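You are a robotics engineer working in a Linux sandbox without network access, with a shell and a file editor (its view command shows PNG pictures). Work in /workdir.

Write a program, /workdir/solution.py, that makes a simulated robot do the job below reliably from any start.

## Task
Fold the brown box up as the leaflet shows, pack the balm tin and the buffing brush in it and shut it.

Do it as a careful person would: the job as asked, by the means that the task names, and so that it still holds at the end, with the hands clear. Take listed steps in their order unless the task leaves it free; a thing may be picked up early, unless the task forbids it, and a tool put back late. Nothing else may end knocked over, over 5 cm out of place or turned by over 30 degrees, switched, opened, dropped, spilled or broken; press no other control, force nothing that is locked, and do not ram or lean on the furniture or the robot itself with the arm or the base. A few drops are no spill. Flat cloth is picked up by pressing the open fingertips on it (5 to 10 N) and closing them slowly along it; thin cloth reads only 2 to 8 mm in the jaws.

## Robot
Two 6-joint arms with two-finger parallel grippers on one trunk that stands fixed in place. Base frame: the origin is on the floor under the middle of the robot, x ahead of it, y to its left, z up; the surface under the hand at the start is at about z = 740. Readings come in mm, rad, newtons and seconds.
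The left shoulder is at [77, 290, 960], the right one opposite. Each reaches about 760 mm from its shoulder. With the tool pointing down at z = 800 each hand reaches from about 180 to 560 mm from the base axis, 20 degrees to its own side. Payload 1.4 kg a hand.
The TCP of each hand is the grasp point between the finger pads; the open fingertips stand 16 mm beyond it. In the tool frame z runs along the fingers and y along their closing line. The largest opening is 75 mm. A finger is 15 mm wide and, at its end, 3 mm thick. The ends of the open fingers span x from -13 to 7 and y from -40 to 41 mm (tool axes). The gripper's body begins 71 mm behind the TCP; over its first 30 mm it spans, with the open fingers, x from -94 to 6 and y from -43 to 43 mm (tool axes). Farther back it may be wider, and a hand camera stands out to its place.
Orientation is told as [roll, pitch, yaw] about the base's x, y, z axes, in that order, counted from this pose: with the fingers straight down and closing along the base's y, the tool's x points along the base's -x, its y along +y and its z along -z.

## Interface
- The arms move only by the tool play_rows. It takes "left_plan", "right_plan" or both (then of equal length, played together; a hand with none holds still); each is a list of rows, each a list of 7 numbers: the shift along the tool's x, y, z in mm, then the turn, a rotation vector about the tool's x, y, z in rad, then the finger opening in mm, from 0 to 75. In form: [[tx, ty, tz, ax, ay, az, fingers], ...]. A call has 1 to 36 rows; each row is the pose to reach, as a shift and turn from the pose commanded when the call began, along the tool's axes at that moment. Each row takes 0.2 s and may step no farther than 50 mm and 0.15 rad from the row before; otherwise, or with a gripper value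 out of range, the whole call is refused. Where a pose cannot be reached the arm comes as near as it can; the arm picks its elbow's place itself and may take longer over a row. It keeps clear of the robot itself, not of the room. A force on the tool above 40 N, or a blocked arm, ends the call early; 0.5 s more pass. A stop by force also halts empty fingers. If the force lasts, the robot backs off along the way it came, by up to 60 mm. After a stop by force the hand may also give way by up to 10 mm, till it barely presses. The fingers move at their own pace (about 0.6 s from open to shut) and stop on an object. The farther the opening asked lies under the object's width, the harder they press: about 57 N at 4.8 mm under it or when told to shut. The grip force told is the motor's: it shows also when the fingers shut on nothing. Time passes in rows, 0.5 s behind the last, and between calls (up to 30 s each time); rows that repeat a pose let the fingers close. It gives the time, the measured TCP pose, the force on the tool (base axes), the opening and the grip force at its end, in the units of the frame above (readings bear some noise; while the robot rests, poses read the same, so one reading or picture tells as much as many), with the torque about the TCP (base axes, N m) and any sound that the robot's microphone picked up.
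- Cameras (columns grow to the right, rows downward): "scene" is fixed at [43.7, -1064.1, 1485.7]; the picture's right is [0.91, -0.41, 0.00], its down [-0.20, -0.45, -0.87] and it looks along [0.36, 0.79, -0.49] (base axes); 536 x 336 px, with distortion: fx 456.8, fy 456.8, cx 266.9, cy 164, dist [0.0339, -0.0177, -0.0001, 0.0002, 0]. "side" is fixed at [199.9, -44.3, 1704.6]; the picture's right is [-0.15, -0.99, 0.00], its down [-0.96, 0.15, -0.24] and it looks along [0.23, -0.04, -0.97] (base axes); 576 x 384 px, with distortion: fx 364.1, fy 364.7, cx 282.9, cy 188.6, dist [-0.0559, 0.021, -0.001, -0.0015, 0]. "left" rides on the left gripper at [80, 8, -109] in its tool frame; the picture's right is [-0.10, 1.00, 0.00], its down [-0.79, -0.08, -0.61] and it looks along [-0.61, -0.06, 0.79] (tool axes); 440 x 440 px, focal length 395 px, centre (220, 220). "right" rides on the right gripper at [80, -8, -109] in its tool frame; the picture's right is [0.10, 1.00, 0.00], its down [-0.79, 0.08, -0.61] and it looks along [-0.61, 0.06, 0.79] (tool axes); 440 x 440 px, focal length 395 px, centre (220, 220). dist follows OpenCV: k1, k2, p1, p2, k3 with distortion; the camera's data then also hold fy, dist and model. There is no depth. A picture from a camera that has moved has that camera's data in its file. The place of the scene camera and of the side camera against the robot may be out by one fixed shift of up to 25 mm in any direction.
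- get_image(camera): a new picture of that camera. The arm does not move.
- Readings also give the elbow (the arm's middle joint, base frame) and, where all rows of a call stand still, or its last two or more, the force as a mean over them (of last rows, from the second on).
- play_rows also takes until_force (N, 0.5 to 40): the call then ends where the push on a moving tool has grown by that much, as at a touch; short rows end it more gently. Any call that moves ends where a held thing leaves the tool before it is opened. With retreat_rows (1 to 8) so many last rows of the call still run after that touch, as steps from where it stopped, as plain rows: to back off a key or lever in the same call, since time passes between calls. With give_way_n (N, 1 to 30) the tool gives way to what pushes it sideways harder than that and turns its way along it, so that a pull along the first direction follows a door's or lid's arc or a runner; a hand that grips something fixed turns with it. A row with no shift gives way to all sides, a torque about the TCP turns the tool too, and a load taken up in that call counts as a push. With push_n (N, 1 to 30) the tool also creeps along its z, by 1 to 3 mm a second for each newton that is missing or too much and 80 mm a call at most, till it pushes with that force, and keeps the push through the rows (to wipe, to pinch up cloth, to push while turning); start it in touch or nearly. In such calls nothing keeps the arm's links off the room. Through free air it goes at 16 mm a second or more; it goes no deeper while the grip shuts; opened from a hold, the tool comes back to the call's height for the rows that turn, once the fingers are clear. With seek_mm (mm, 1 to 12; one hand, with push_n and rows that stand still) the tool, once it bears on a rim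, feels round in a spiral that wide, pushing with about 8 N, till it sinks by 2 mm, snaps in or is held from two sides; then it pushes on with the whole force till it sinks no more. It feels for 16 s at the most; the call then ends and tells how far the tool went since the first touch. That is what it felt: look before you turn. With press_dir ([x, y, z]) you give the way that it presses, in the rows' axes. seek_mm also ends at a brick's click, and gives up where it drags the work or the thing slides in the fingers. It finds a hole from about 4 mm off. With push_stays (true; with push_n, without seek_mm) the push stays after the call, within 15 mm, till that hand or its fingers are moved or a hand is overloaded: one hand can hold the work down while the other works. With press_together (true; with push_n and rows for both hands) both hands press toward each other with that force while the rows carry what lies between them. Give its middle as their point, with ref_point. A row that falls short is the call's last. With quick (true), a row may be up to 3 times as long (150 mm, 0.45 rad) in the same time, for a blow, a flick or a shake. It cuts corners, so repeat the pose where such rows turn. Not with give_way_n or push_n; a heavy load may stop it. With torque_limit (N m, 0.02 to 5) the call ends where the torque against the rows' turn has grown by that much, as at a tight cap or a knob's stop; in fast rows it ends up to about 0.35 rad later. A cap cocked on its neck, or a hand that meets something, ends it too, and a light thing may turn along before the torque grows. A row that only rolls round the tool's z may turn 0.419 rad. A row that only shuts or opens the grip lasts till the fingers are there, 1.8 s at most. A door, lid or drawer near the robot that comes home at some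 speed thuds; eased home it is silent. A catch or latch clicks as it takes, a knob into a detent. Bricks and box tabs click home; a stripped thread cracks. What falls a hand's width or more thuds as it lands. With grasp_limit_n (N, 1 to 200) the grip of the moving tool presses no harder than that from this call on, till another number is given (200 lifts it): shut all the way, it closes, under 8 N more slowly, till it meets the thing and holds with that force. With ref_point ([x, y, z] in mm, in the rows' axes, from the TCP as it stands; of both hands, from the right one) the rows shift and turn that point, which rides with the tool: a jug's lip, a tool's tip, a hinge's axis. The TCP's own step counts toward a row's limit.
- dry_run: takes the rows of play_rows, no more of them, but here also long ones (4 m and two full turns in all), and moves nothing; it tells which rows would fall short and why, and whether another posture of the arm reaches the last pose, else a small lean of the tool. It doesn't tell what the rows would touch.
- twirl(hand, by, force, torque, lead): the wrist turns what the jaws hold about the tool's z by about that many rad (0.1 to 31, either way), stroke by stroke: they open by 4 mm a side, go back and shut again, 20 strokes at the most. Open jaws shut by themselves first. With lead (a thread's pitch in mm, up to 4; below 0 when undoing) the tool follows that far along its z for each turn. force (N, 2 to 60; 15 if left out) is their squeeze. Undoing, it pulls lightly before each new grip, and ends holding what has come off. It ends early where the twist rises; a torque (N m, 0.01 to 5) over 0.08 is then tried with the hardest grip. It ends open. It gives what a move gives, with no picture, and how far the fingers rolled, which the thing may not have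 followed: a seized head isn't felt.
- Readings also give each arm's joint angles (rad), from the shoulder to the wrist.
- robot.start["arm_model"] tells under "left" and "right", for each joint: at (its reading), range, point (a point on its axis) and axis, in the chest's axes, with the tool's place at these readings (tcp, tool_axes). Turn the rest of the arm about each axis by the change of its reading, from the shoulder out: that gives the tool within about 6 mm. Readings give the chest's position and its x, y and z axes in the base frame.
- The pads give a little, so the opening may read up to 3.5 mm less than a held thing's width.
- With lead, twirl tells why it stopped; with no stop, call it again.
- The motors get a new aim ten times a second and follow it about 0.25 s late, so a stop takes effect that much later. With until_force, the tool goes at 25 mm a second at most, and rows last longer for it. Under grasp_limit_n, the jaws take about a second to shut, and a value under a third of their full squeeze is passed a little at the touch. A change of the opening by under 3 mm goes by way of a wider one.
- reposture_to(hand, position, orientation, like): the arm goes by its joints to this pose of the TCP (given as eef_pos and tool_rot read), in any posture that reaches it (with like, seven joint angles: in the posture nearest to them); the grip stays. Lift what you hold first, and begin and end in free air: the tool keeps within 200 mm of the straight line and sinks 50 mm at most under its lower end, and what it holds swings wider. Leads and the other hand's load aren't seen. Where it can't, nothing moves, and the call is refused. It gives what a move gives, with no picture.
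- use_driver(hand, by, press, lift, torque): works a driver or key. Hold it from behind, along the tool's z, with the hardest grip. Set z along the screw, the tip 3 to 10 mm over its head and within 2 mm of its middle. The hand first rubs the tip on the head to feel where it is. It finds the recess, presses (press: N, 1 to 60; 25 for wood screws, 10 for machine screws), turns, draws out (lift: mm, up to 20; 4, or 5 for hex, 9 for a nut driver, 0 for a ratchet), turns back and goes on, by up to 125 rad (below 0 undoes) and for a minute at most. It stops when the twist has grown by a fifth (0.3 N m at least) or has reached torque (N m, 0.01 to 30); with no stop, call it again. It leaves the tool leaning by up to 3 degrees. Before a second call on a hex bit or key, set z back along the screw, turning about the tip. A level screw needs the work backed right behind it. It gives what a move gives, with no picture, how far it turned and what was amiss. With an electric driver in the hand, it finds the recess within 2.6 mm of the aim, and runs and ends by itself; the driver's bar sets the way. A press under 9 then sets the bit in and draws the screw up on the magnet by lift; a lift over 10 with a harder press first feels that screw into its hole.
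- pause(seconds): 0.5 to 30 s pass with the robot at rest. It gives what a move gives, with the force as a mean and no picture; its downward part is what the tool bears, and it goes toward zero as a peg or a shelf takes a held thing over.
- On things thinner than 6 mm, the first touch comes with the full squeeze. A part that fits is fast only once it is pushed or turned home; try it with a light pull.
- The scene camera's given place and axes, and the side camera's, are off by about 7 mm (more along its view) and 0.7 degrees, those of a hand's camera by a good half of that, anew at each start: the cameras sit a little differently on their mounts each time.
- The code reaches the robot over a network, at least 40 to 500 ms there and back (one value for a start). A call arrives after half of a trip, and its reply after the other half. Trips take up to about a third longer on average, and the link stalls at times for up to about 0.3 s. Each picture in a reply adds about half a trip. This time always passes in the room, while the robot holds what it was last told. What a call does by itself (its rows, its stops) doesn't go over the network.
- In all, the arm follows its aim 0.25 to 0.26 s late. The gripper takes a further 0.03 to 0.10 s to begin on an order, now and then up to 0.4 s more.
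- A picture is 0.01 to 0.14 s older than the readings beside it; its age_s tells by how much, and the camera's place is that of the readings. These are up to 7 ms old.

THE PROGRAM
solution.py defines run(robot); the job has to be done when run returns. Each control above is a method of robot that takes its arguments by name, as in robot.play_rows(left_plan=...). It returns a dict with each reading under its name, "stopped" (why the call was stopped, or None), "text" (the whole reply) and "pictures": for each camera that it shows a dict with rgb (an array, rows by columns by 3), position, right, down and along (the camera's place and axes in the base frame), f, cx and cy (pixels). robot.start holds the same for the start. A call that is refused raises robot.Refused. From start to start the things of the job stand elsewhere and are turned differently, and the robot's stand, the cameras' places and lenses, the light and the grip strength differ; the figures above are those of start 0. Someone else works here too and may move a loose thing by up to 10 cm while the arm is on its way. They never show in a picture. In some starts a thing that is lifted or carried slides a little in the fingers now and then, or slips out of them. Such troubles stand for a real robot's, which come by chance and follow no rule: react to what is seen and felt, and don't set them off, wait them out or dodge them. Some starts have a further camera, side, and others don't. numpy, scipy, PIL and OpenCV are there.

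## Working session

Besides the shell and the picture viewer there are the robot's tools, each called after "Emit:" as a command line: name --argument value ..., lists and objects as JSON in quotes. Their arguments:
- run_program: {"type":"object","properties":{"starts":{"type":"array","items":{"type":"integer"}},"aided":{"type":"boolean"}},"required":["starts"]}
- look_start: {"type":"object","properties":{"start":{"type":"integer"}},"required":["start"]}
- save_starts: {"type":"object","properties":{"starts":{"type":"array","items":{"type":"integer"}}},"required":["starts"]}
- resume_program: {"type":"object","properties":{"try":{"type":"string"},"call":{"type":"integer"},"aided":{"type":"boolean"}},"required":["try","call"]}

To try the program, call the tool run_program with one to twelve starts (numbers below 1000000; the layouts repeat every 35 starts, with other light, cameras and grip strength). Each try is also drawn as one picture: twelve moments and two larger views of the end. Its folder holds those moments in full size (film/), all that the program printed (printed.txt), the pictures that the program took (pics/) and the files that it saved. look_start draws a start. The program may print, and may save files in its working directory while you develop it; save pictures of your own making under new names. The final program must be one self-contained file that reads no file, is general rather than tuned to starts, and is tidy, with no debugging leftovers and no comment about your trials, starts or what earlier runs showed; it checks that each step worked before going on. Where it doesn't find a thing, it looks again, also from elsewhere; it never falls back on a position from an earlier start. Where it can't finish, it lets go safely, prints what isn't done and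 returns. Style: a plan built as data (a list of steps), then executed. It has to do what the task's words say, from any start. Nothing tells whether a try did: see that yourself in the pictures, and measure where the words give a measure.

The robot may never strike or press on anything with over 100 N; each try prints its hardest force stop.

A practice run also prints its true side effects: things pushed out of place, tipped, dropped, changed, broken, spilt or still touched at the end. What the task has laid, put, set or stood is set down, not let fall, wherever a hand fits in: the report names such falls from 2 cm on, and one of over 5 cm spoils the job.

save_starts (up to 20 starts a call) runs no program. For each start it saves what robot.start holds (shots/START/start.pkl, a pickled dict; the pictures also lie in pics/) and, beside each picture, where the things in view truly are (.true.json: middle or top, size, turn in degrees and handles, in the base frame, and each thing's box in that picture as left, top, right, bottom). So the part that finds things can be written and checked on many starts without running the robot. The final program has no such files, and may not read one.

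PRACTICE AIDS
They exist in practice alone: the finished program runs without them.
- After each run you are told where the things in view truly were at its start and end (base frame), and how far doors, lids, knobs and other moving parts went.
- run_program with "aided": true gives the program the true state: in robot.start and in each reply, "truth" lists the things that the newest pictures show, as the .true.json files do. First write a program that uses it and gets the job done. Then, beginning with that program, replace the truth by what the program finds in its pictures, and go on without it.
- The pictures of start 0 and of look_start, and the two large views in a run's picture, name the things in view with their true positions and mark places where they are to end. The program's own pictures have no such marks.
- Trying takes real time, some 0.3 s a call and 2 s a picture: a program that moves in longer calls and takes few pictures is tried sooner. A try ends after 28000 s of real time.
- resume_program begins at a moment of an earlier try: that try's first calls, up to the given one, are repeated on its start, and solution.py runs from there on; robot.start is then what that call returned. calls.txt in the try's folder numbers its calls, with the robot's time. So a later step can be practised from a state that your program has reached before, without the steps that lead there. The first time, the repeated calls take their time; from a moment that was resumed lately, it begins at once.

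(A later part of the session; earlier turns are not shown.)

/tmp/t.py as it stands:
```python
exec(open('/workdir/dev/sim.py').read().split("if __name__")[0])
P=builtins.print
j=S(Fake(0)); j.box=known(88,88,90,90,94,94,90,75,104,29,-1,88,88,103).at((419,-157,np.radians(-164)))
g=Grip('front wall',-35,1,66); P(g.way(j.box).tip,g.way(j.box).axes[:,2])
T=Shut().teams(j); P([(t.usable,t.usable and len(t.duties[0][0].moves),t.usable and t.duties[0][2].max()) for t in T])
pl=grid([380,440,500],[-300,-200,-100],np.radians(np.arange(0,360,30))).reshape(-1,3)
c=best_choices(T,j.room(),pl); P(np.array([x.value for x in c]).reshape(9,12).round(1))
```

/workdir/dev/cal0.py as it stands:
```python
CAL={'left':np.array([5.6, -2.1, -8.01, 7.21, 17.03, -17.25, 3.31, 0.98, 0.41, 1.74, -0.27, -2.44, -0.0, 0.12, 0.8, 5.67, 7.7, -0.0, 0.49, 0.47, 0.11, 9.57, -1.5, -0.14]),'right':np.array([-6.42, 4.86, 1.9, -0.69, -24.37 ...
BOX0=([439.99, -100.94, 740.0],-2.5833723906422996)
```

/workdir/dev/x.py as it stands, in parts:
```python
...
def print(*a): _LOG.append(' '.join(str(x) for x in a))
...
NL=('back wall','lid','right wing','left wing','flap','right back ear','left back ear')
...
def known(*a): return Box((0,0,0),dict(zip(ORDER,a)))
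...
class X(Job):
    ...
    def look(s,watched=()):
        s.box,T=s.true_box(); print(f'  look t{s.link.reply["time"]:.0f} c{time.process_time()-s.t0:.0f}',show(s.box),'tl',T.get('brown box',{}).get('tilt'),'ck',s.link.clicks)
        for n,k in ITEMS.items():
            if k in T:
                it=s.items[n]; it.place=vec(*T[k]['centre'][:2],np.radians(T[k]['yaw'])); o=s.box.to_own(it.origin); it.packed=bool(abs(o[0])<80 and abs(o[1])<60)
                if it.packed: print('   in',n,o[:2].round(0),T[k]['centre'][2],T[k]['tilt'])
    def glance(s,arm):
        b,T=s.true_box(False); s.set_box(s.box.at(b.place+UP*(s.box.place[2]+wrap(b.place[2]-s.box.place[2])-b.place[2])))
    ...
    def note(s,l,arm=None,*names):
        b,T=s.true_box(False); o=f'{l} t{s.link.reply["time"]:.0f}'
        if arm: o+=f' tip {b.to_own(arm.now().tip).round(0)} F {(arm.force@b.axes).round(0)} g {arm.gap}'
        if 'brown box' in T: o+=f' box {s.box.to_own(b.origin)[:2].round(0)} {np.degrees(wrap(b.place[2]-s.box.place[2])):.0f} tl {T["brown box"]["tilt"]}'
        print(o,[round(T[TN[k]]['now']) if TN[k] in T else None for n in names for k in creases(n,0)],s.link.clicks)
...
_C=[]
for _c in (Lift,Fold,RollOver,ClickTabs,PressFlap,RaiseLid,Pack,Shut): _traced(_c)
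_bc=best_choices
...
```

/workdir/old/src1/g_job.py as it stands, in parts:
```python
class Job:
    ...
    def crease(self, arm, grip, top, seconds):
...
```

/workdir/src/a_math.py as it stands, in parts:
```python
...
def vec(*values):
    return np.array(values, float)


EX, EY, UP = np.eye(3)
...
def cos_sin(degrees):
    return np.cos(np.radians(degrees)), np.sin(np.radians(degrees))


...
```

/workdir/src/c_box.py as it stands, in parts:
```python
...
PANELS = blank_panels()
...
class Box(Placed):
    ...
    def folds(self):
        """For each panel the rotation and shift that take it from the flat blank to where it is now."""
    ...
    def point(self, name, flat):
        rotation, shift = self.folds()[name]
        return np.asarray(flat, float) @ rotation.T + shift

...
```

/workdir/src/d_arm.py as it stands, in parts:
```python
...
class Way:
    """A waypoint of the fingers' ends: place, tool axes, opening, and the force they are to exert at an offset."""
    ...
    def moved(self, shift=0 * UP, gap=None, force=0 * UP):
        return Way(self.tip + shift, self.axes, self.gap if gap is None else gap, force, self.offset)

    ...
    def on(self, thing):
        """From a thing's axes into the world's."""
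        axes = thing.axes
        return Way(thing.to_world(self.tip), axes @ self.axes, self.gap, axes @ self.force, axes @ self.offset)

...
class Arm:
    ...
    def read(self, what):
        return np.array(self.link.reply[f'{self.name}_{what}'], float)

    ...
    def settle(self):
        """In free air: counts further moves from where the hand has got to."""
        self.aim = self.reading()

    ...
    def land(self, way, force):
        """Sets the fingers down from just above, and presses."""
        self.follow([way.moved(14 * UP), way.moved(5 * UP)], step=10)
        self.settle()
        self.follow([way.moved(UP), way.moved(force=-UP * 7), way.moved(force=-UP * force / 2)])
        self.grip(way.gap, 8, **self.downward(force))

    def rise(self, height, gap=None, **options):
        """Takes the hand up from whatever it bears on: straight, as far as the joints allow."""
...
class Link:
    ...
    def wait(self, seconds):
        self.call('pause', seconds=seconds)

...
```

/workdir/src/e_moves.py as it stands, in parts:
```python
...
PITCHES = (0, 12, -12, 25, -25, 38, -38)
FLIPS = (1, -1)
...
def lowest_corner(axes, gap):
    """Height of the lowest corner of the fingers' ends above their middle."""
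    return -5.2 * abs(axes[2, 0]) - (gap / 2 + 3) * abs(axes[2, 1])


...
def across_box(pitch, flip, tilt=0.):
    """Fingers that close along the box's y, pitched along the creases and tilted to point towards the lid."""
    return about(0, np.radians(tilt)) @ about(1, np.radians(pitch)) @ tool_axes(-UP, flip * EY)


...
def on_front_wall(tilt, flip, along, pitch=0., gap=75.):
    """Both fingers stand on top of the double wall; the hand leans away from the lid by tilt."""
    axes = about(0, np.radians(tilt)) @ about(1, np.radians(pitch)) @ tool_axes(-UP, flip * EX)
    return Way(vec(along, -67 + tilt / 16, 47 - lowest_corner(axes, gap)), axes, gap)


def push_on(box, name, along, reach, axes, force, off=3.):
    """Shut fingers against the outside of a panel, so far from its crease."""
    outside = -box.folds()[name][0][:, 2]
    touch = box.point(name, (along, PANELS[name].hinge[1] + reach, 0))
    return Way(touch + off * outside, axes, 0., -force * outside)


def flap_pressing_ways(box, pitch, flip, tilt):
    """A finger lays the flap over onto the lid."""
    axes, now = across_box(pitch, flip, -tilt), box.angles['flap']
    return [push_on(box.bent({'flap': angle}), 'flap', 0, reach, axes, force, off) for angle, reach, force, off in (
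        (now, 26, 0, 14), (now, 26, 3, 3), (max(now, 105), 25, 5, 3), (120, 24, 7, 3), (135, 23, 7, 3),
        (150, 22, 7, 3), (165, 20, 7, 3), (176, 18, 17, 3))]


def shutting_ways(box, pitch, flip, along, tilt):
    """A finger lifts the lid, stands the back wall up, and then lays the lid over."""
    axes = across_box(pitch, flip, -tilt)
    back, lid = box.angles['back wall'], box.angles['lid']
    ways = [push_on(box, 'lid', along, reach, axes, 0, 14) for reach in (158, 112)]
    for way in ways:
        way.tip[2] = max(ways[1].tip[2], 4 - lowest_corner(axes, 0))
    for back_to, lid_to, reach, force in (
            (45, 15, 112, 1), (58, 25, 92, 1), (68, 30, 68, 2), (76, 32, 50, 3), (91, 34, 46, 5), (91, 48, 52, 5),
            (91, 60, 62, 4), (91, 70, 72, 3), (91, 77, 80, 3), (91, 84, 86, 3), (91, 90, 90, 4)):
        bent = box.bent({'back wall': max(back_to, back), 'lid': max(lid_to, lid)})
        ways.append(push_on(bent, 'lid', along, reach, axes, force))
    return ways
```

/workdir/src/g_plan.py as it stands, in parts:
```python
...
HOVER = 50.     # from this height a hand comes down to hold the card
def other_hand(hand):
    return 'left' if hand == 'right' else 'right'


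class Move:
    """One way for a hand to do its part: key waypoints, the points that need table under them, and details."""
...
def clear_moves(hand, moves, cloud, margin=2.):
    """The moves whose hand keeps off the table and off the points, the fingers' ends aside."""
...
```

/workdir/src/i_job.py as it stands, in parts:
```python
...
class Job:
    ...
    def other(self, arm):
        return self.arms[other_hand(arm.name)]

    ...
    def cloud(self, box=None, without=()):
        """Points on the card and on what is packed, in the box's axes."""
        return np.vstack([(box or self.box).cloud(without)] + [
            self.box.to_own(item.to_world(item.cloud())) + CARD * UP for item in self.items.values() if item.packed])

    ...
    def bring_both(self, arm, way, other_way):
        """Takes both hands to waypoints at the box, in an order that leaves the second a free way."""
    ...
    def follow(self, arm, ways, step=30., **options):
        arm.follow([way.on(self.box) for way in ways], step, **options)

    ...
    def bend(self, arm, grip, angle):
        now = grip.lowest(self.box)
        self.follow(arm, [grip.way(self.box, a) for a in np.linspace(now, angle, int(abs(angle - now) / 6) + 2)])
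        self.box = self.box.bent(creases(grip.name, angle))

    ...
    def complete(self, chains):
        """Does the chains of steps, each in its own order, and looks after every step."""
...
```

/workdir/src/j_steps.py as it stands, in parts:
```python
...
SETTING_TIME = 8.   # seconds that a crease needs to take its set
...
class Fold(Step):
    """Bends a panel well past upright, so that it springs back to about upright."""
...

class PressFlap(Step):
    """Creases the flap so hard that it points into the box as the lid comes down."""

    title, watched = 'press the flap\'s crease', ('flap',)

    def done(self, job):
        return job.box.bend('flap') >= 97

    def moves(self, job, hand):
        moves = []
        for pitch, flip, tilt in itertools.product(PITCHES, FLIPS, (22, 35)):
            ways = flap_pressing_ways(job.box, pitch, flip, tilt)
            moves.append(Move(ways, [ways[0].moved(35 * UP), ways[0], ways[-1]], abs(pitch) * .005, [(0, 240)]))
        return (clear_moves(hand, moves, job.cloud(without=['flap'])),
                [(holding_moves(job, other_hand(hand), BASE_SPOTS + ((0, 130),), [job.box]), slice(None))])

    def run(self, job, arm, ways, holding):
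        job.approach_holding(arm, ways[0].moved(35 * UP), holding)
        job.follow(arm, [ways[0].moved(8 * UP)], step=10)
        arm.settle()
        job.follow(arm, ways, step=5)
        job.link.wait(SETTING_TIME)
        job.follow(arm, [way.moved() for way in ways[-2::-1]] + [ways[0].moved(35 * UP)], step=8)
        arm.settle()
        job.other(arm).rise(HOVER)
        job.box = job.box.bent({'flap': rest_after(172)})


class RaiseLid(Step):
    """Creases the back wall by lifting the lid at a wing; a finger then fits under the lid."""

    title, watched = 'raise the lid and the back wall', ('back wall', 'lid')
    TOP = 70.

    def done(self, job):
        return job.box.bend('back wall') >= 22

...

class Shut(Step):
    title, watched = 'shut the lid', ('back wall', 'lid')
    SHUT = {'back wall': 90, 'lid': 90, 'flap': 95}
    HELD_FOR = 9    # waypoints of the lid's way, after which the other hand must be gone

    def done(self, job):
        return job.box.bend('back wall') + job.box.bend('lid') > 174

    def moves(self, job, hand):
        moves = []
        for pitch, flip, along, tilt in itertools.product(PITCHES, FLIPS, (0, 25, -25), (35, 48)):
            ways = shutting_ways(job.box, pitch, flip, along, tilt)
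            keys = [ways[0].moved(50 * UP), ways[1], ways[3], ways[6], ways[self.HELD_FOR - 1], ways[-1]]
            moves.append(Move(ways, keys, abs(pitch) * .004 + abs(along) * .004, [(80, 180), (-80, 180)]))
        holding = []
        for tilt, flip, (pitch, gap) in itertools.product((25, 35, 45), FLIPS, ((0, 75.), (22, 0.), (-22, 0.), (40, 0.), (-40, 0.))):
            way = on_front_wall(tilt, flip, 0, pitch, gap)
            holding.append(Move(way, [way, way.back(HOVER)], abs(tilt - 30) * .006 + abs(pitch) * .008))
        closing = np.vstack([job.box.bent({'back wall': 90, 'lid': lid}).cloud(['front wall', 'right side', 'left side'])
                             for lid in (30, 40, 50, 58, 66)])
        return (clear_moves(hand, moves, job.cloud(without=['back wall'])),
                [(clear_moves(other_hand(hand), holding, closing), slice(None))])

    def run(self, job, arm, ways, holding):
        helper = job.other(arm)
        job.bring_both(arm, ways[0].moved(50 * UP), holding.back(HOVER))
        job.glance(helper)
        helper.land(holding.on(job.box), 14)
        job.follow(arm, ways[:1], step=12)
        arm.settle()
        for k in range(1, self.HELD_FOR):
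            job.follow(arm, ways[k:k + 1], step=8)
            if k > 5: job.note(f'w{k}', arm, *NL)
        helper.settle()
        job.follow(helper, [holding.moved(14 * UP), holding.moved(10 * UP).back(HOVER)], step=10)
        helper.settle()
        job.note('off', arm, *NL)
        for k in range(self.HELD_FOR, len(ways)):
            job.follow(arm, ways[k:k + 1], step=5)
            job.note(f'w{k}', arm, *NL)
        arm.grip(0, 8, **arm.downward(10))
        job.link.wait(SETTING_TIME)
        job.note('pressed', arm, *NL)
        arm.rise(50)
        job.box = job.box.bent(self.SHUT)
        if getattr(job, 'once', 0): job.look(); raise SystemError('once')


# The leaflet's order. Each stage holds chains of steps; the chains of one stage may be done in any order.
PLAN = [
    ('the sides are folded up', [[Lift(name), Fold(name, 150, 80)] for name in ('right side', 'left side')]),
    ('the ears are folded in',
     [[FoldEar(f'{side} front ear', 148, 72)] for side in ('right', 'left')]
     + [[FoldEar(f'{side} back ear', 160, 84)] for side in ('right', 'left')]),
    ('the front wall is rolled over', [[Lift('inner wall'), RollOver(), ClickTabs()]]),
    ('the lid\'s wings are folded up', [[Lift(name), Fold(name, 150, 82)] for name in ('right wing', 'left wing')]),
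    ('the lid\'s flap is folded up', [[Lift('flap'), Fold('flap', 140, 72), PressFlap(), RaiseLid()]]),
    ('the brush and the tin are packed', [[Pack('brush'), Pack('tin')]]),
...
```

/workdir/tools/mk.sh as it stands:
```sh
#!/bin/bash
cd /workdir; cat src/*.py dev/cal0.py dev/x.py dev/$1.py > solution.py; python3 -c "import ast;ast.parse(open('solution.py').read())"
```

```bash
cd /workdir && python3 - <<'E'
s=open('src/e_moves.py').read()
old=s[s.index("def push_on("):]
new='''def push_on(box, name, along, reach, axes, force, off=3.):
    """Shut fingers against the outside of a panel, so far from its crease."""
    outside = -box.folds()[name][0][:, 2]
    touch = box.point(name, (along, PANELS[name].hinge[1] + reach, 0))
    return Way(touch + off * outside, axes, 0., -force * outside)


def lid_at(box, lid, flap=0.):
    return box.bent({'back wall': 90.5, 'lid': lid, 'flap': max(flap, box.angles['flap'])})


def lid_raising_ways(box, axes, along):
    """A finger lifts the lid and stands the back wall up."""
    back, lid = box.angles['back wall'], box.angles['lid']
    ways = [push_on(box, 'lid', along, reach, axes, 0, 14) for reach in (158, 112)]
    for way in ways:
        way.tip[2] = max(ways[1].tip[2], 4 - lowest_corner(axes, 0))
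    for back_to, lid_to, reach, force in ((45, 8, 112, 1), (58, 15, 92, 1), (68, 22, 68, 2), (76, 28, 50, 3),
                                          (91, 34, 44, 4)):
        bent = box.bent({'back wall': max(back_to, back), 'lid': max(lid_to, lid)})
        ways.append(push_on(bent, 'lid', along, reach, axes, force))
    return ways


def lid_holding_way(box, axes, along, lid):
    """One finger holds the lid at this angle, and the other stands behind the back wall."""
    way = push_on(lid_at(box, lid), 'lid', along, 30 / cos_sin(lid)[1], axes, 4, 1.5)
    rearward = axes[:, 1] * np.sign(axes[1, 1])
    gap = round(32 / rearward[1])
    way = way.moved(gap / 2 * rearward - UP * lowest_corner(axes, -6), gap, way.force)
    way.offset = -gap / 2 * rearward
    return way


def tucking_way(box, holding, lid, flap, reach, force, off=0.):
    """The fingers that stood on the front wall push the flap in."""
    way = push_on(lid_at(box, lid, flap), 'flap', holding.tip[0], reach, holding.axes, force, off + 4.5)
    return way.moved(gap=holding.gap, force=way.force)


'''
s=s.replace(old,new)
open('src/e_moves.py','w').write(s)
s=open('src/j_steps.py').read()
old=s[s.index("class PressFlap"):s.index("class RaiseLid")]
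s=s.replace(old,'')
old=s[s.index("class Shut"):s.index("# The leaflet's order")]
new='''class Shut(Step):
    title, watched = 'shut the lid', ('back wall', 'lid')
    SHUT = {'back wall': 90, 'lid': 90, 'flap': 90}

    def done(self, job):
        return job.box.bend('back wall') + job.box.bend('lid') > 174

    def moves(self, job, hand):
        moves = []
        for pitch, flip, along, tilt in itertools.product(PITCHES[:5], FLIPS, (0, 25, -25), (33, 45)):
            axes = across_box(pitch, flip, -tilt)
            ways = lid_raising_ways(job.box, axes, along)
            keys = [ways[0].moved(50 * UP), ways[1], ways[3], ways[6], lid_holding_way(job.box, axes, along, 80)]
            moves.append(Move(ways, keys, abs(pitch) * .008 + abs(along) * .004, [(80, 180), (-80, 180)]))
        holding = []
        for tilt, flip, (pitch, gap) in itertools.product((35, 45), FLIPS, ((0, 75.), (22, 0.), (-22, 0.))):
            way = on_front_wall(tilt, flip, 0, pitch, gap)
            holding.append(Move(way, [way, way.back(HOVER + 20)], abs(tilt - 40) * .006 + abs(pitch) * .008))
        closing = np.vstack([lid_at(job.box, lid).cloud(['front wall', 'right side', 'left side'])
                             for lid in (30, 40, 50)])
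        return (clear_moves(hand, moves, job.cloud(without=['back wall'])),
                [(clear_moves(other_hand(hand), holding, closing), slice(None))])

    def run(self, job, arm, ways, holding):
        helper, box = job.other(arm), job.box
        job.bring_both(arm, ways[0].moved(50 * UP), holding.back(HOVER))
        job.glance(helper)
        helper.land(holding.on(job.box), 14)
        job.follow(arm, ways[:1], step=12)
        arm.settle()
        job.follow(arm, ways[1:], step=8)

        def lid(angle):
            return lid_holding_way(box, ways[0].axes, ways[0].tip[0], angle)
        job.follow(arm, [lid(42), lid(52)], step=5)
        job.note('52', arm, *NL)
        helper.settle()
        job.follow(helper, [holding.moved(14 * UP), holding.moved(10 * UP).back(HOVER)], step=10)
        helper.settle()
        job.note('off', arm, *NL)
        job.follow(arm, [lid(60), lid(66)], step=3)
        job.note('66', arm, *NL)
        job.glance(helper)
        job.follow(helper, [tucking_way(box, holding, 66, 0, 25, 0, 12)], step=8)
        helper.settle()
        for flap, force in ((0, 1), (85, 3), (98, 5), (106, 6)):
            way = tucking_way(box, holding, 66, flap, 24, force)
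            job.follow(helper, [way] * 2, step=3)
            job.note(f'flap {flap} {way.tip.round()}', helper, *NL)
        for angle, reach in ((72, 22), (78, 16), (82, 11)):
            job.follow(arm, [lid(angle)] * 2, step=3)
            job.note(f'lid {angle}', arm, *NL)
            way = tucking_way(box, holding, angle, 104, reach, 7)
            job.follow(helper, [way] * 2, step=3)
            job.note(f'B {way.tip.round()}', helper, *NL)
        job.follow(helper, [way.back(30)], step=6)
        helper.settle()
        job.note('B off', helper, *NL)
        job.follow(arm, [lid(90)] * 2, step=3)
        job.note('90', arm, *NL)
        top = Way(vec(0, -45, 49), holding.axes, holding.gap)
        job.follow(helper, [top.moved(35 * UP)], step=8)
        helper.land(top.on(job.box), 12)
        job.link.wait(SETTING_TIME)
        job.note('pressed', helper, *NL)
        arm.rise(50)
        job.note('A up', helper, *NL)
        helper.rise(50)
        job.box = job.box.bent(self.SHUT)
        if getattr(job, 'once', 0): job.look(); raise SystemError('once')


'''
s=s.replace(old,new).replace("Fold('flap', 140, 72), PressFlap(), RaiseLid()","Fold('flap', 118, 58), RaiseLid()")
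open('src/j_steps.py','w').write(s)
E
sed -i 's/,PressFlap,/,/' dev/x.py
sed -n 413,421p runs/063_start0/calls.txt | tr '\n' ';'; cat > dev/e50.py <<'E'
def main(j,L,R):
    j.box=known(88,88,90,90,94,94,90,75,104,0,0,88,88,25); j.look(); j.once=1
    def stop(): raise SystemError('trouble')
    j.free_hands=stop
    try: j.complete(PLAN[-3][1]); j.complete(PLAN[-1][1])
    except SystemError as e: print(e)
    j.link.wait(20); j.look()
E
tools/mk.sh e50; sed -i 's/88,88,103)/88,88,68)/' /tmp/t.py; python3 /tmp/t.py
```

```text
413 925.9 s pause;414 927.0 s play_rows;415 928.3 s play_rows;416 928.5 s get_image;417 928.8 s get_image;418 929.1 s get_image;419 929.4 s get_image;420 933.5 s play_rows;421 935.0 s play_rows;[-66.  -68.2  30.5] [ 0.57  0.   -0.82]
[(True, 6, np.float64(1.0)), (True, 6, np.float64(1.0))]
[[-1.  -1.  -1.  -1.  -1.  -1.  -1.  -1.  -1.  -1.  -1.   0.8]
 [-1.  -1.  -1.  -1.  -1.  -1.  -1.  -1.  -1.  -1.  -1.   0.8]
 [-1.  -1.  -1.  -1.  -1.  -1.  -1.  -1.  -1.  -1.  -1.   0.6]
 [ 0.7 -1.  -1.  -1.  -1.  -1.  -1.  -1.  -1.  -1.  -1.  -1. ]
 [ 1.  -1.  -1.  -1.  -1.  -1.  -1.  -1.  -1.  -1.  -1.   0.6]
 [ 1.  -1.  -1.  -1.  -1.  -1.   0.4 -1.  -1.  -1.  -1.   0.4]
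 [ 0.5 -1.  -1.  -1.  -1.  -1.  -1.  -1.  -1.  -1.  -1.  -1. ]
 [ 0.9  0.4 -1.  -1.  -1.   0.3 -1.  -1.  -1.  -1.  -1.  -1. ]
 [ 1.   0.8 -1.  -1.  -1.   0.8 -1.  -1.  -1.  -1.  -1.  -1. ]]
```

```bash
cd /workdir; ls; wc -l src/*.py dev/x.py dev/e50.py; cat tools/mk.sh tools/log.sh; cat dev/e50.py
```

```text
dev
old
pics
runs
shots
solution.py
src
start0
tools
v
   94 src/a_math.py
  145 src/b_kin.py
  162 src/c_box.py
  175 src/d_arm.py
  204 src/e_moves.py
   57 src/f_room.py
  182 src/g_plan.py
  247 src/i_job.py
  356 src/j_steps.py
   69 dev/x.py
    7 dev/e50.py
 1698 total
#!/bin/bash
cd /workdir; cat src/*.py dev/cal0.py dev/x.py dev/$1.py > solution.py; python3 -c "import ast;ast.parse(open('solution.py').read())"
#!/bin/bash
cd /workdir; cat $(ls -d runs/* | tail -1)/log.txt | sed "s/\. / /g; s/  */ /g; s/\[ /[/g; s/ \]/]/g; s/\.\]/]/g; s/'//g; s/right /R/g; s/left /L/g"; echo
def main(j,L,R):
    j.box=known(88,88,90,90,94,94,90,75,104,0,0,88,88,25); j.look(); j.once=1
    def stop(): raise SystemError('trouble')
    j.free_hands=stop
    try: j.complete(PLAN[-3][1]); j.complete(PLAN[-1][1])
    except SystemError as e: print(e)
    j.link.wait(20); j.look()
```

```bash
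cd /workdir; cat src/a_math.py src/b_kin.py src/c_box.py src/d_arm.py
```

```text
import collections
import copy
import functools
import itertools
import re

import cv2
import numpy as np
from scipy import ndimage
from scipy.optimize import least_squares
from scipy.sparse import csr_matrix
from scipy.sparse.csgraph import dijkstra
from scipy.spatial import cKDTree
from scipy.spatial.transform import Rotation

# ---------------------------------------------------------------- geometry


def vec(*values):
    return np.array(values, float)


EX, EY, UP = np.eye(3)
HAND_DOWN = np.diag([-1., 1., -1.])
TABLE = 740.


def unit(v):
    return v / np.linalg.norm(v, axis=-1, keepdims=True)


def norm(v):
    return np.linalg.norm(v, axis=-1)


def cos_sin(degrees):
    return np.cos(np.radians(degrees)), np.sin(np.radians(degrees))


def turn(rotation_vector):
    return Rotation.from_rotvec(rotation_vector).as_matrix()


def turn_vector(matrix):
    return Rotation.from_matrix(matrix).as_rotvec()


def about(axis, angle):
    """Rotation matrices about a coordinate axis, for any array of angles in rad."""
    i, j = (axis + 1) % 3, (axis + 2) % 3
    matrix = np.zeros(np.shape(angle) + (3, 3))
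    matrix[..., axis, axis] = 1
    matrix[..., i, i] = matrix[..., j, j] = np.cos(angle)
    matrix[..., j, i] = np.sin(angle)
    matrix[..., i, j] = -matrix[..., j, i]
    return matrix


def apply(matrix, v):
    return np.einsum('...ij,...j->...i', matrix, v)


def wrap(angle):
    return (angle + np.pi) % (2 * np.pi) - np.pi


def tool_axes(pointing, closing):
    z = unit(pointing)
    y = unit(closing - z * (z @ closing))
    return np.c_[np.cross(y, z), y, z]


def to_segment(points, a, b):
    """Distance of points [..., n, 3] from the segments a-b [..., 3]."""
    d = (b - a)[..., None, :]
    w = points - a[..., None, :]
    t = np.clip((w * d).sum(-1) / (d * d).sum(-1), 0, 1)
    return norm(w - t[..., None] * d)


def grid(*axes):
    return np.stack(np.meshgrid(*axes, indexing='ij'), -1)


def on_places(places, points):
    """Points [..., 3] of a thing, for each of its places [n, (x, y, yaw)] on the table: [n, ..., 3]."""
    places = places.reshape((-1,) + (1,) * (points.ndim - 1) + (3,))
    return apply(about(2, places[..., 2]), points) + places * vec(1, 1, 0) + TABLE * UP


class Trouble(Exception):
    """A step that did not go as planned."""


# ---------------------------------------------------------------- the arms' shape

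SIDE = {'left': 1., 'right': -1.}
Q_LOW = vec(-2.583, -1.535, 0.45, -1.535, 0.035, -2.059)
Q_HIGH = vec(3.019, 2.059, 3.054, 1.535, 3.106, 2.059)
FLANGE_TO_TOOL = np.array([[0, 0, 1.], [0, 1, 0], [-1, 0, 0]])
WRIST_TO_TCP = vec(166.3, 0, -44)
UPPER_ARM, FOREARM, WRIST = vec(0, 0, 264), vec(245, 0, 60), vec(74, 0, 0)
TIP = vec(1, 0, 16)                              # between the fingers' ends, in tool axes
STIFFNESS = vec(300, 330, 220, 28, 17, 10)       # N m / rad, as the motors read it
FLEX = vec(0, .5, 1, 5, 5, 0) / 1000             # rad / N m, which the motors don't read
SLAB_FRONT, SLAB_TOP = 170., 886.                # the plate that the arms stand on
ARM_BALLS = 10                                   # how many of an arm's balls lie before the hand's


def shoulder(hand):
    return vec(60, 300 * SIDE[hand], 960)


def chain(hand, q):
    """TCP, tool axes, and a point on each joint with its axis, for joint angles [..., 6]."""
    s = SIDE[hand]
    r1 = about(2, -s * q[..., 0])
    r2 = r1 @ about(1, q[..., 1])
    r3 = r2 @ about(1, q[..., 2] - np.pi / 2)
    r4 = r3 @ about(1, q[..., 3])
    r5 = r4 @ about(2, s * (q[..., 4] - np.pi / 2))
    r6 = r5 @ about(0, -s * q[..., 5])
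    p2 = shoulder(hand) + 20 * r1[..., 0]
    p3 = p2 + r2 @ UPPER_ARM
    p4 = p3 + r3 @ FOREARM
    p5 = p4 + r4 @ WRIST
    points = np.stack([shoulder(hand) + 0 * p2, p2, p3, p4, p5, p5], -2)
    axes = np.stack([-s * r1[..., 2], r1[..., 1], r1[..., 1], r1[..., 1], s * r4[..., 2], -s * r5[..., 0]], -2)
    return p5 + r6 @ WRIST_TO_TCP, r6 @ FLANGE_TO_TOOL, points, axes


def elbow_angles(out, up):
    """Joints 2 and 3 that bring joint 4 so far out and up; NaN beyond the reach."""
    l1, l2 = norm(UPPER_ARM), norm(FOREARM)
    c = (out ** 2 + up ** 2 - l1 ** 2 - l2 ** 2) / (2 * l1 * l2)
    bend = np.arccos(np.where(np.abs(c) <= 1, c, np.nan))
    return (np.arctan2(out, up) - np.arctan2(l2 * np.sin(bend), l1 + l2 * c),
            bend + np.arctan2(FOREARM[2], FOREARM[0]))


def solve(hand, tcp, axes):
    """Joint angles for TCP poses [..., 3], [..., 3, 3]."""
    s = SIDE[hand]
    flange = axes @ FLANGE_TO_TOOL.T
    w = tcp - flange @ WRIST_TO_TCP - shoulder(hand)
    heading = np.arctan2(w[..., 1], w[..., 0])
    m = about(2, -heading) @ flange
    swing = np.arcsin(np.clip(m[..., 1, 0], -1, 1))
    dip = np.arctan2(-m[..., 2, 0], m[..., 0, 0])
    roll = np.arctan2(-m[..., 1, 2], m[..., 1, 1])
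    q2, q3 = elbow_angles(np.hypot(w[..., 0], w[..., 1]) - 20 - WRIST[0] * np.cos(dip),
                          w[..., 2] + WRIST[0] * np.sin(dip))
    return np.stack([-s * heading, q2, q3, dip - q2 - q3 + np.pi / 2, np.pi / 2 + s * swing, -s * roll], -1)


def solve_tip(hand, tip, axes):
    return solve(hand, tip - axes @ TIP, axes)


def joint_room(q):
    """The least distance of any joint from its ends, in rad."""
    return np.nan_to_num(np.minimum(q - Q_LOW, Q_HIGH - q).min(-1), nan=-9.)


def raised(q, up, out):
    """The posture with the wrist carried up and out, and its own joints unchanged."""
    p = about(1, q[1]) @ (UPPER_ARM + about(1, q[2] - np.pi / 2) @ FOREARM)
    return np.r_[q[0], elbow_angles(p[0] + out, p[2] + up), q[3:]]


def gravity_torque(hand, q):
    tcp, axes, points, joint_axes = chain(hand, q)
    links = [(1.5, points[1:3].mean(0)), (1., points[2:4].mean(0)), (.45, points[3:5].mean(0)),
             (.4, points[4]), (.8, tcp + axes @ vec(-35, 0, -95))]
    torque = np.zeros(6)
    for last, (mass, centre) in enumerate(links, 2):
        torque[:last] += (joint_axes * np.cross(centre - points, -9.81e-3 * mass * UP)).sum(1)[:last]
    return torque


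@functools.lru_cache(maxsize=None)
def tool_balls(hand, gap):
    """Balls (x, y, z, radius) in tool axes that fill the hand; the fingers' ends come last."""
    y = 8 * SIDE[hand]
    rods = [((-44, 0, -170), (-44, 0, -95), 30, 4), ((85, y, -116), (85, y, -116), 22, 1),
            ((20, y, -118), (50, y, -118), 8, 2)]
    for x0, x1, out, z, radius, count in ((-88, -6, 30 - gap / 2, -72, 17, 4), (-92, -6, 14, -56, 14, 4),
                                          (-52, -3, 8, -32, 9, 4), (-22, 0, 3, -10, 6, 3), (1, 1, 1, 11, 4, 1)):
        for s in (-1, 1):
            rods.append(((x0, s * (gap / 2 + out), z), (x1, s * (gap / 2 + out), z), radius, count))
    return np.vstack([np.c_[np.linspace(a, b, count), np.full(count, radius)] for a, b, radius, count in rods])


def arm_balls(hand, q, gap=75.):
    """Centres [..., n, 3] and radii of balls that fill forearm, wrist and hand, and the joints' points."""
    tcp, axes, points, joint_axes = chain(hand, q)
    elbow, j4, j5 = (points[..., k, :] for k in (2, 3, 4))
    motor = SIDE[hand] * joint_axes[..., 4, :]
    arm = [elbow + (j4 - elbow) * t for t in np.linspace(.1, 1, 6)]
    arm += [(j4 + j5) / 2, j5, j5 + 50 * motor, j5 + 75 * motor]
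    tool = tool_balls(hand, gap)
    centres = np.concatenate([np.stack(arm, -2), tcp[..., None, :] + tool[:, :3] @ np.swapaxes(axes, -1, -2)], -2)
    return centres, np.r_[[35] * 8, 38, 38, tool[:, 3]], points


def body_room(centres, radii, points):
    """Clearance in mm between an arm's hand and the robot's own plate, base and upper arm."""
    slab = np.hypot(np.maximum(centres[..., 0] - SLAB_FRONT, 0), np.maximum(centres[..., 2] - SLAB_TOP, 0)) - radii
    base, hand, size = points[..., 0, :], centres[..., 6:, :], radii[6:]
    return np.minimum.reduce([slab.min(-1),
                              (to_segment(hand, base - 160 * UP, base) - size).min(-1) - 76,
                              (to_segment(hand, points[..., 1, :], points[..., 2, :]) - size).min(-1) - 56])


def mutual_room(a, a_radii, b, b_radii):
    """Clearance in mm between two sets of balls."""
    squared = (a * a).sum(-1)[..., None] + (b * b).sum(-1)[..., None, :] - 2 * a @ np.swapaxes(b, -1, -2)
    return (np.sqrt(np.maximum(squared, 0)) - a_radii[:, None] - b_radii).min((-1, -2))


# A calibration holds: joint offsets (mrad), the camera's shift (mm) and turn (mrad) on the hand,
# the joints' sag under gravity (mrad / N m), and the shift (mm) and turn (mrad) of the arm's foot.
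CAL_MEAN = np.r_[[0] * 12, 0, .5, 1, 5, 5, 0, [0] * 6]
CAL_SPREAD = np.r_[[25] * 6, [4] * 3, [6] * 3, .1, .7, 2, 4, 4, .1, [1.5] * 3, [4] * 3]


def true_pose(hand, cal, q):
    """Where the TCP truly is when the motors read q."""
    tcp, axes = chain(hand, q + (cal[:6] + cal[12:18] * gravity_torque(hand, q)) / 1000)[:2]
    lean = turn(cal[21:24] / 1000)
    return shoulder(hand) + lean @ (tcp - shoulder(hand)) + cal[18:21], lean @ axes


def camera_mount(hand, cal):
    s = SIDE[hand]
    axes = tool_axes(vec(-.6091, -.0596 * s, .7908), vec(-.787, -.0771 * s, -.612))
    return vec(80, 8 * s, -109.5) + cal[6:9], turn(cal[9:12] / 1000) @ axes


# ---------------------------------------------------------------- the box

CARD = 3.


class Panel:
    """A panel of the flat blank. In the box's axes x runs across and y towards the lid."""

    def __init__(self, parent, hinge, outward, outline):
        self.parent = parent
        self.hinge = vec(*hinge, CARD / 2)
        self.outward = vec(*outward, 0)
        self.along = np.cross(self.outward, UP)
        self.outline = np.c_[outline, np.full(len(outline), CARD / 2)]
        x, y = self.outline[:, :2].T
        if x @ np.roll(y, -1) < y @ np.roll(x, -1):
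            self.outline = self.outline[::-1]
        self.length = ((self.outline - self.hinge) @ self.outward).max()

    def turned(self, angle):
        c, s = cos_sin(angle)
        out = self.outward
        return np.outer(self.along, self.along) + np.outer(c * out + s * UP, out) + np.outer(c * UP - s * out, UP)


def symmetric(*half):
    return list(half) + [(-x, y) for x, y in half[::-1]]


def blank_panels():
    panels = {
        'base': Panel(None, (0, 0), (0, 1), symmetric((91.5, -71.5), (91.5, 71.5))),
        'front wall': Panel('base', (0, -71.5), (0, -1), symmetric((92.5, -71.5), (93.3, -114.5))),
        'wall top': Panel('front wall', (0, -114.5), (0, -1), symmetric((88.6, -114.5), (88.8, -121.3))),
        'inner wall': Panel('wall top', (0, -121.3), (0, -1), symmetric((88.8, -121.3), (86.1, -162.8))),
        'back wall': Panel('base', (0, 71.5), (0, 1), symmetric((91.8, 71.5), (91.9, 114.6))),
        'lid': Panel('back wall', (0, 114.6), (0, 1), symmetric((87, 114.6), (87, 247.5))),
        'flap': Panel('lid', (0, 247.5), (0, 1), symmetric((83.3, 247.5), (70.9, 284.1)))}
    for name, s in (('right', 1), ('left', -1)):
        def mirrored(*outline):
            return [(s * x, y) for x, y in outline]
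        side = name + ' side'
        panels[side] = Panel('base', (91.5 * s, 0), (s, 0), mirrored((91.5, -68), (135, -68), (135, 68), (91.5, 68)))
        panels[name + ' front ear'] = Panel(side, (114 * s, -68), (0, -1), mirrored(
            (94.8, -68), (94.8, -124.5), (122.8, -124.5), (133, -103.9), (132.8, -68)))
        panels[name + ' back ear'] = Panel(side, (114 * s, 68), (0, 1), mirrored(
            (94.8, 68), (94.8, 119.5), (123.1, 119.5), (133.1, 99), (132.9, 68)))
        panels[name + ' wing'] = Panel('lid', (87 * s, 194), (s, 0), mirrored(
            (87, 120.1), (99.7, 125.5), (111.1, 138.6), (122.6, 159.7), (122.6, 229), (87, 242.5)))
        panels[name + ' tab'] = Panel('inner wall', (50 * s, -162.8), (0, -1), mirrored(
            (33, -162.8), (34, -165.8), (66, -165.8), (67, -162.8)))
    return panels


PANELS = blank_panels()


def inside(outline, points, slack=0.):
    """Which points lie within a convex outline that runs anticlockwise."""
    a = outline[:, :2]
    d = unit(np.roll(a, -1, 0) - a)
    w = points[..., None, :2] - a
    return (d[:, 0] * w[..., 1] - d[:, 1] * w[..., 0] > -slack).all(-1)


def panel_points(panel, spacing):
    """Points spread over a panel and along its rim."""
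    low, high = panel.outline.min(0), panel.outline.max(0)
    spread = grid(np.arange(low[0], high[0], spacing), np.arange(low[1], high[1], spacing), [CARD / 2]).reshape(-1, 3)
    rim = [np.linspace(a, b, int(norm(b - a) / spacing) + 1, endpoint=False)
           for a, b in zip(panel.outline, np.roll(panel.outline, -1, 0))]
    return np.vstack(rim + [spread[inside(panel.outline, spread, -spacing / 3)]])


PANEL_POINTS = {name: panel_points(panel, 12.) for name, panel in PANELS.items()}


def creases(name, angle):
    """The inner wall bends at both edges of the wall's top."""
    return {'wall top': angle / 2, name: angle / 2} if name == 'inner wall' else {name: angle}


def hangs_on(name, parents):
    return name is not None and (name in parents or hangs_on(PANELS[name].parent, parents))


class Placed:
    """Something that stands on the table at a place (x, y, yaw)."""

    place = None

    @property
    def origin(self):
        return vec(*self.place[:2], TABLE)

    @property
    def axes(self):
        return about(2, self.place[2])

    def to_world(self, points):
        return points @ self.axes.T + self.origin

    def to_own(self, points):
        return (points - self.origin) @ self.axes

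    def at(self, place):
        moved = copy.copy(self)
        moved.place = np.array(place, float)
        return moved


class Box(Placed):
    """The box's place and the angle of each crease in degrees."""

    def __init__(self, place, angles=None):
        self.place = np.array(place, float)
        self.angles = {name: 0. for name in PANELS}
        self.angles.update(angles or {})

    def bent(self, angles):
        return Box(self.place, {**self.angles, **angles})

    def bend(self, name):
        return sum(self.angles[crease] for crease in creases(name, 0))

    def folds(self):
        """For each panel the rotation and shift that take it from the flat blank to where it is now."""
        folds = {None: (np.eye(3), np.zeros(3))}
        for name, panel in PANELS.items():
            rotation, shift = folds[panel.parent]
            own = panel.turned(self.angles[name])
            folds[name] = rotation @ own, shift + rotation @ (panel.hinge - own @ panel.hinge)
        return folds

    def point(self, name, flat):
        rotation, shift = self.folds()[name]
        return np.asarray(flat, float) @ rotation.T + shift

    def cloud(self, without=()):
        """Points all over the card in the box's axes, less the named panels and what hangs on them."""
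        folds = self.folds()
        return np.vstack([points @ folds[name][0].T + folds[name][1]
                          for name, points in PANEL_POINTS.items() if not hangs_on(name, without)])


class Item(Placed):
    """A thing to pack: a block, or a disc if it is as wide as long."""

    def __init__(self, name, size):
        self.name, self.size = name, vec(*size)
        self.round = size[0] == size[1]
        self.packed = False

    def outline(self, count=24):
        c, s = cos_sin(np.arange(count) * 360 / count)
        power = 1 if self.round else .25
        return np.c_[np.sign(c) * abs(c) ** power, np.sign(s) * abs(s) ** power, 0 * c] * self.size / 2

    def cloud(self):
        rim = self.outline()
        return np.vstack([rim * shrink + height * self.size[2] * UP
                          for shrink, height in ((1, 0), (1, .5), (1, 1), (.5, 1))])
# ---------------------------------------------------------------- moving the arms


class Way:
    """A waypoint of the fingers' ends: place, tool axes, opening, and the force they are to exert at an offset."""

    def __init__(self, tip, axes, gap, force=0 * UP, offset=0 * UP):
        self.tip, self.axes, self.gap, self.force, self.offset = tip, axes, gap, force, offset

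    def moved(self, shift=0 * UP, gap=None, force=0 * UP):
        return Way(self.tip + shift, self.axes, self.gap if gap is None else gap, force, self.offset)

    def back(self, distance, gap=None):
        return self.moved(-distance * self.axes[:, 2], gap)

    def on(self, thing):
        """From a thing's axes into the world's."""
        axes = thing.axes
        return Way(thing.to_world(self.tip), axes @ self.axes, self.gap, axes @ self.force, axes @ self.offset)

    def seen_from(self, thing):
        return Way(thing.to_own(self.tip), thing.axes.T @ self.axes, self.gap)

    def balls(self, hand):
        balls = tool_balls(hand, self.gap)
        return self.tip + (balls[:, :3] - TIP) @ self.axes.T, balls[:, 3]


def subdivided(start, rows, step):
    """Rows of (TCP, axes, opening), with more put in so that none is longer than step mm."""
    tcp, axes = start
    fine = []
    for goal, goal_axes, gap in rows:
        spin = turn_vector(goal_axes @ axes.T)
        count = int(max(norm(goal - tcp) / step, norm(spin) / .14)) + 1
        fine += [(tcp + (goal - tcp) * t, turn(spin * t) @ axes, gap) for t in np.arange(1, count + 1) / count]
        tcp, axes = goal, goal_axes
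    return fine


class Arm:
    def __init__(self, link, name):
        self.link, self.name = link, name
        self.cal = CAL_MEAN.copy()
        self.aim = self.reading()
        self.aim_gap = min(self.gap, 75.)

    def read(self, what):
        return np.array(self.link.reply[f'{self.name}_{what}'], float)

    def reading(self):
        return self.read('eef_pos'), Rotation.from_euler('xyz', self.read('tool_rot')).as_matrix() @ HAND_DOWN

    @property
    def gap(self):
        return float(self.read('finger_gap'))

    @property
    def force(self):
        return self.read('contact_force')

    @property
    def q(self):
        return solve(self.name, *self.reading())

    def now(self):
        tcp, axes = true_pose(self.name, self.cal, self.q)
        return Way(tcp + axes @ TIP, axes, self.aim_gap)

    def posture(self, way):
        """The joint angles to ask for, so that the fingers truly get to the waypoint and exert its force."""
        goal = way.tip - way.axes @ TIP
        tcp, axes = goal, way.axes
        for _ in range(3):
            q = solve(self.name, tcp, axes)
            if joint_room(q) < -.08:
                raise Trouble(f'a place is out of the {self.name} arm\'s reach')
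            true_tcp, true_axes = true_pose(self.name, self.cal, q)
            tcp, axes = tcp + goal - true_tcp, way.axes @ true_axes.T @ axes
        _, _, points, joint_axes = chain(self.name, q)
        torque = (joint_axes * np.cross(way.tip + way.offset - points, way.force)).sum(1) / 1000
        return np.clip(q + torque * (1 / STIFFNESS + FLEX), Q_LOW + .002, Q_HIGH - .002)

    def play(self, rows, carrying=False, **options):
        """Runs rows of (TCP, axes, opening). Card that slips from between the fingers ends them only when carrying."""
        slips = 0
        while rows:
            rows = subdivided(self.aim, rows, 46.)
            part = rows[:36]
            tcp, axes = self.aim
            plan = [[*(axes.T @ (p - tcp)), *turn_vector(axes.T @ r), gap] for p, r, gap in part]
            reply = self.link.call('play_rows', **{self.name + '_plan': np.array(plan, float).tolist()}, **options)
            self.aim, self.aim_gap = part[-1][:2], part[-1][2]
            slipped = re.search(r'row (\d+).*held thing left', reply['stopped'] or '')
            short = re.search('.*short by.*', reply['text'])
            if reply['stopped'] or short and norm(self.reading()[0] - self.aim[0]) > 25:
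                self.aim, self.aim_gap = self.reading(), min(self.gap, 75.)
                slips += 1
                if carrying or not slipped or slips > 15:
                    raise Trouble(f'the {self.name} arm stopped ({reply["stopped"] or short[0]})')
            rows = rows[int(slipped[1]) - 1 if slipped else 36:]

    def follow(self, ways, step=30., **options):
        """Goes straight from waypoint to waypoint, by at most step mm a row."""
        rows = [(*chain(self.name, self.posture(way))[:2], way.gap) for way in ways]
        self.play(subdivided(self.aim, rows, step), **options)

    def swing(self, postures, gap, **options):
        """Goes from posture to posture by the joints."""
        rows = []
        for a, b in zip(postures, postures[1:]):
            for count in range(1, 200):
                tcp, axes = chain(self.name, np.linspace(a, b, count + 1))[:2]
                spin = turn_vector(axes[1:] @ np.swapaxes(axes[:-1], 1, 2))
                if norm(np.diff(tcp, axis=0)).max() < 42 and norm(spin).max() < .135:
                    break
            rows += [(p, r, gap) for p, r in zip(tcp[1:], axes[1:])]
        self.play(rows, **options)

    def grip(self, gap, rows=3, **options):
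        self.play([(*self.aim, gap)] * rows, **options)

    def settle(self):
        """In free air: counts further moves from where the hand has got to."""
        self.aim = self.reading()

    def downward(self, force):
        """The options of a call that keeps pressing down."""
        return dict(push_n=force, press_dir=(self.aim[1].T @ -UP).tolist())

    def land(self, way, force):
        """Sets the fingers down from just above, and presses."""
        self.follow([way.moved(14 * UP), way.moved(5 * UP)], step=10)
        self.settle()
        self.follow([way.moved(UP), way.moved(force=-UP * 7), way.moved(force=-UP * force / 2)])
        self.grip(way.gap, 8, **self.downward(force))

    def rise(self, height, gap=None, **options):
        """Takes the hand up from whatever it bears on: straight, as far as the joints allow."""
        self.settle()
        way = self.now().moved(gap=gap)
        ways = [way.moved(part * UP) for part in np.arange(height, 0, -12)[::-1]]
        ways = list(itertools.takewhile(lambda up: joint_room(solve_tip(self.name, up.tip, up.axes)) > 0, ways))
        self.follow(ways, step=13, **options)
        self.settle()
        rest = height - 12 * len(ways)
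        for out in (0, -30, -60, 30) if rest > 0 else ():
            if joint_room(raised(self.q, rest, out)) > -.01:
                self.swing([self.q, raised(self.q, rest, out)], way.gap, **options)
                self.settle()
                break


class Link:
    """The robot, its latest reply, and the number of clicks heard."""

    def __init__(self, robot):
        self.robot, self.reply = robot, robot.start
        self.clicks = 0

    def call(self, control, **arguments):
        try:
            self.reply = getattr(self.robot, control)(**arguments)
        except self.robot.Refused as refusal:
            raise Trouble(f'{control} was refused: {refusal}') from None
        self.clicks += sum(line.count('click') for line in self.reply['text'].splitlines() if 'heard' in line)
        return self.reply

    def wait(self, seconds):
        self.call('pause', seconds=seconds)

    def picture(self, camera):
        return self.robot.get_image(camera=camera)['pictures'][camera]
```

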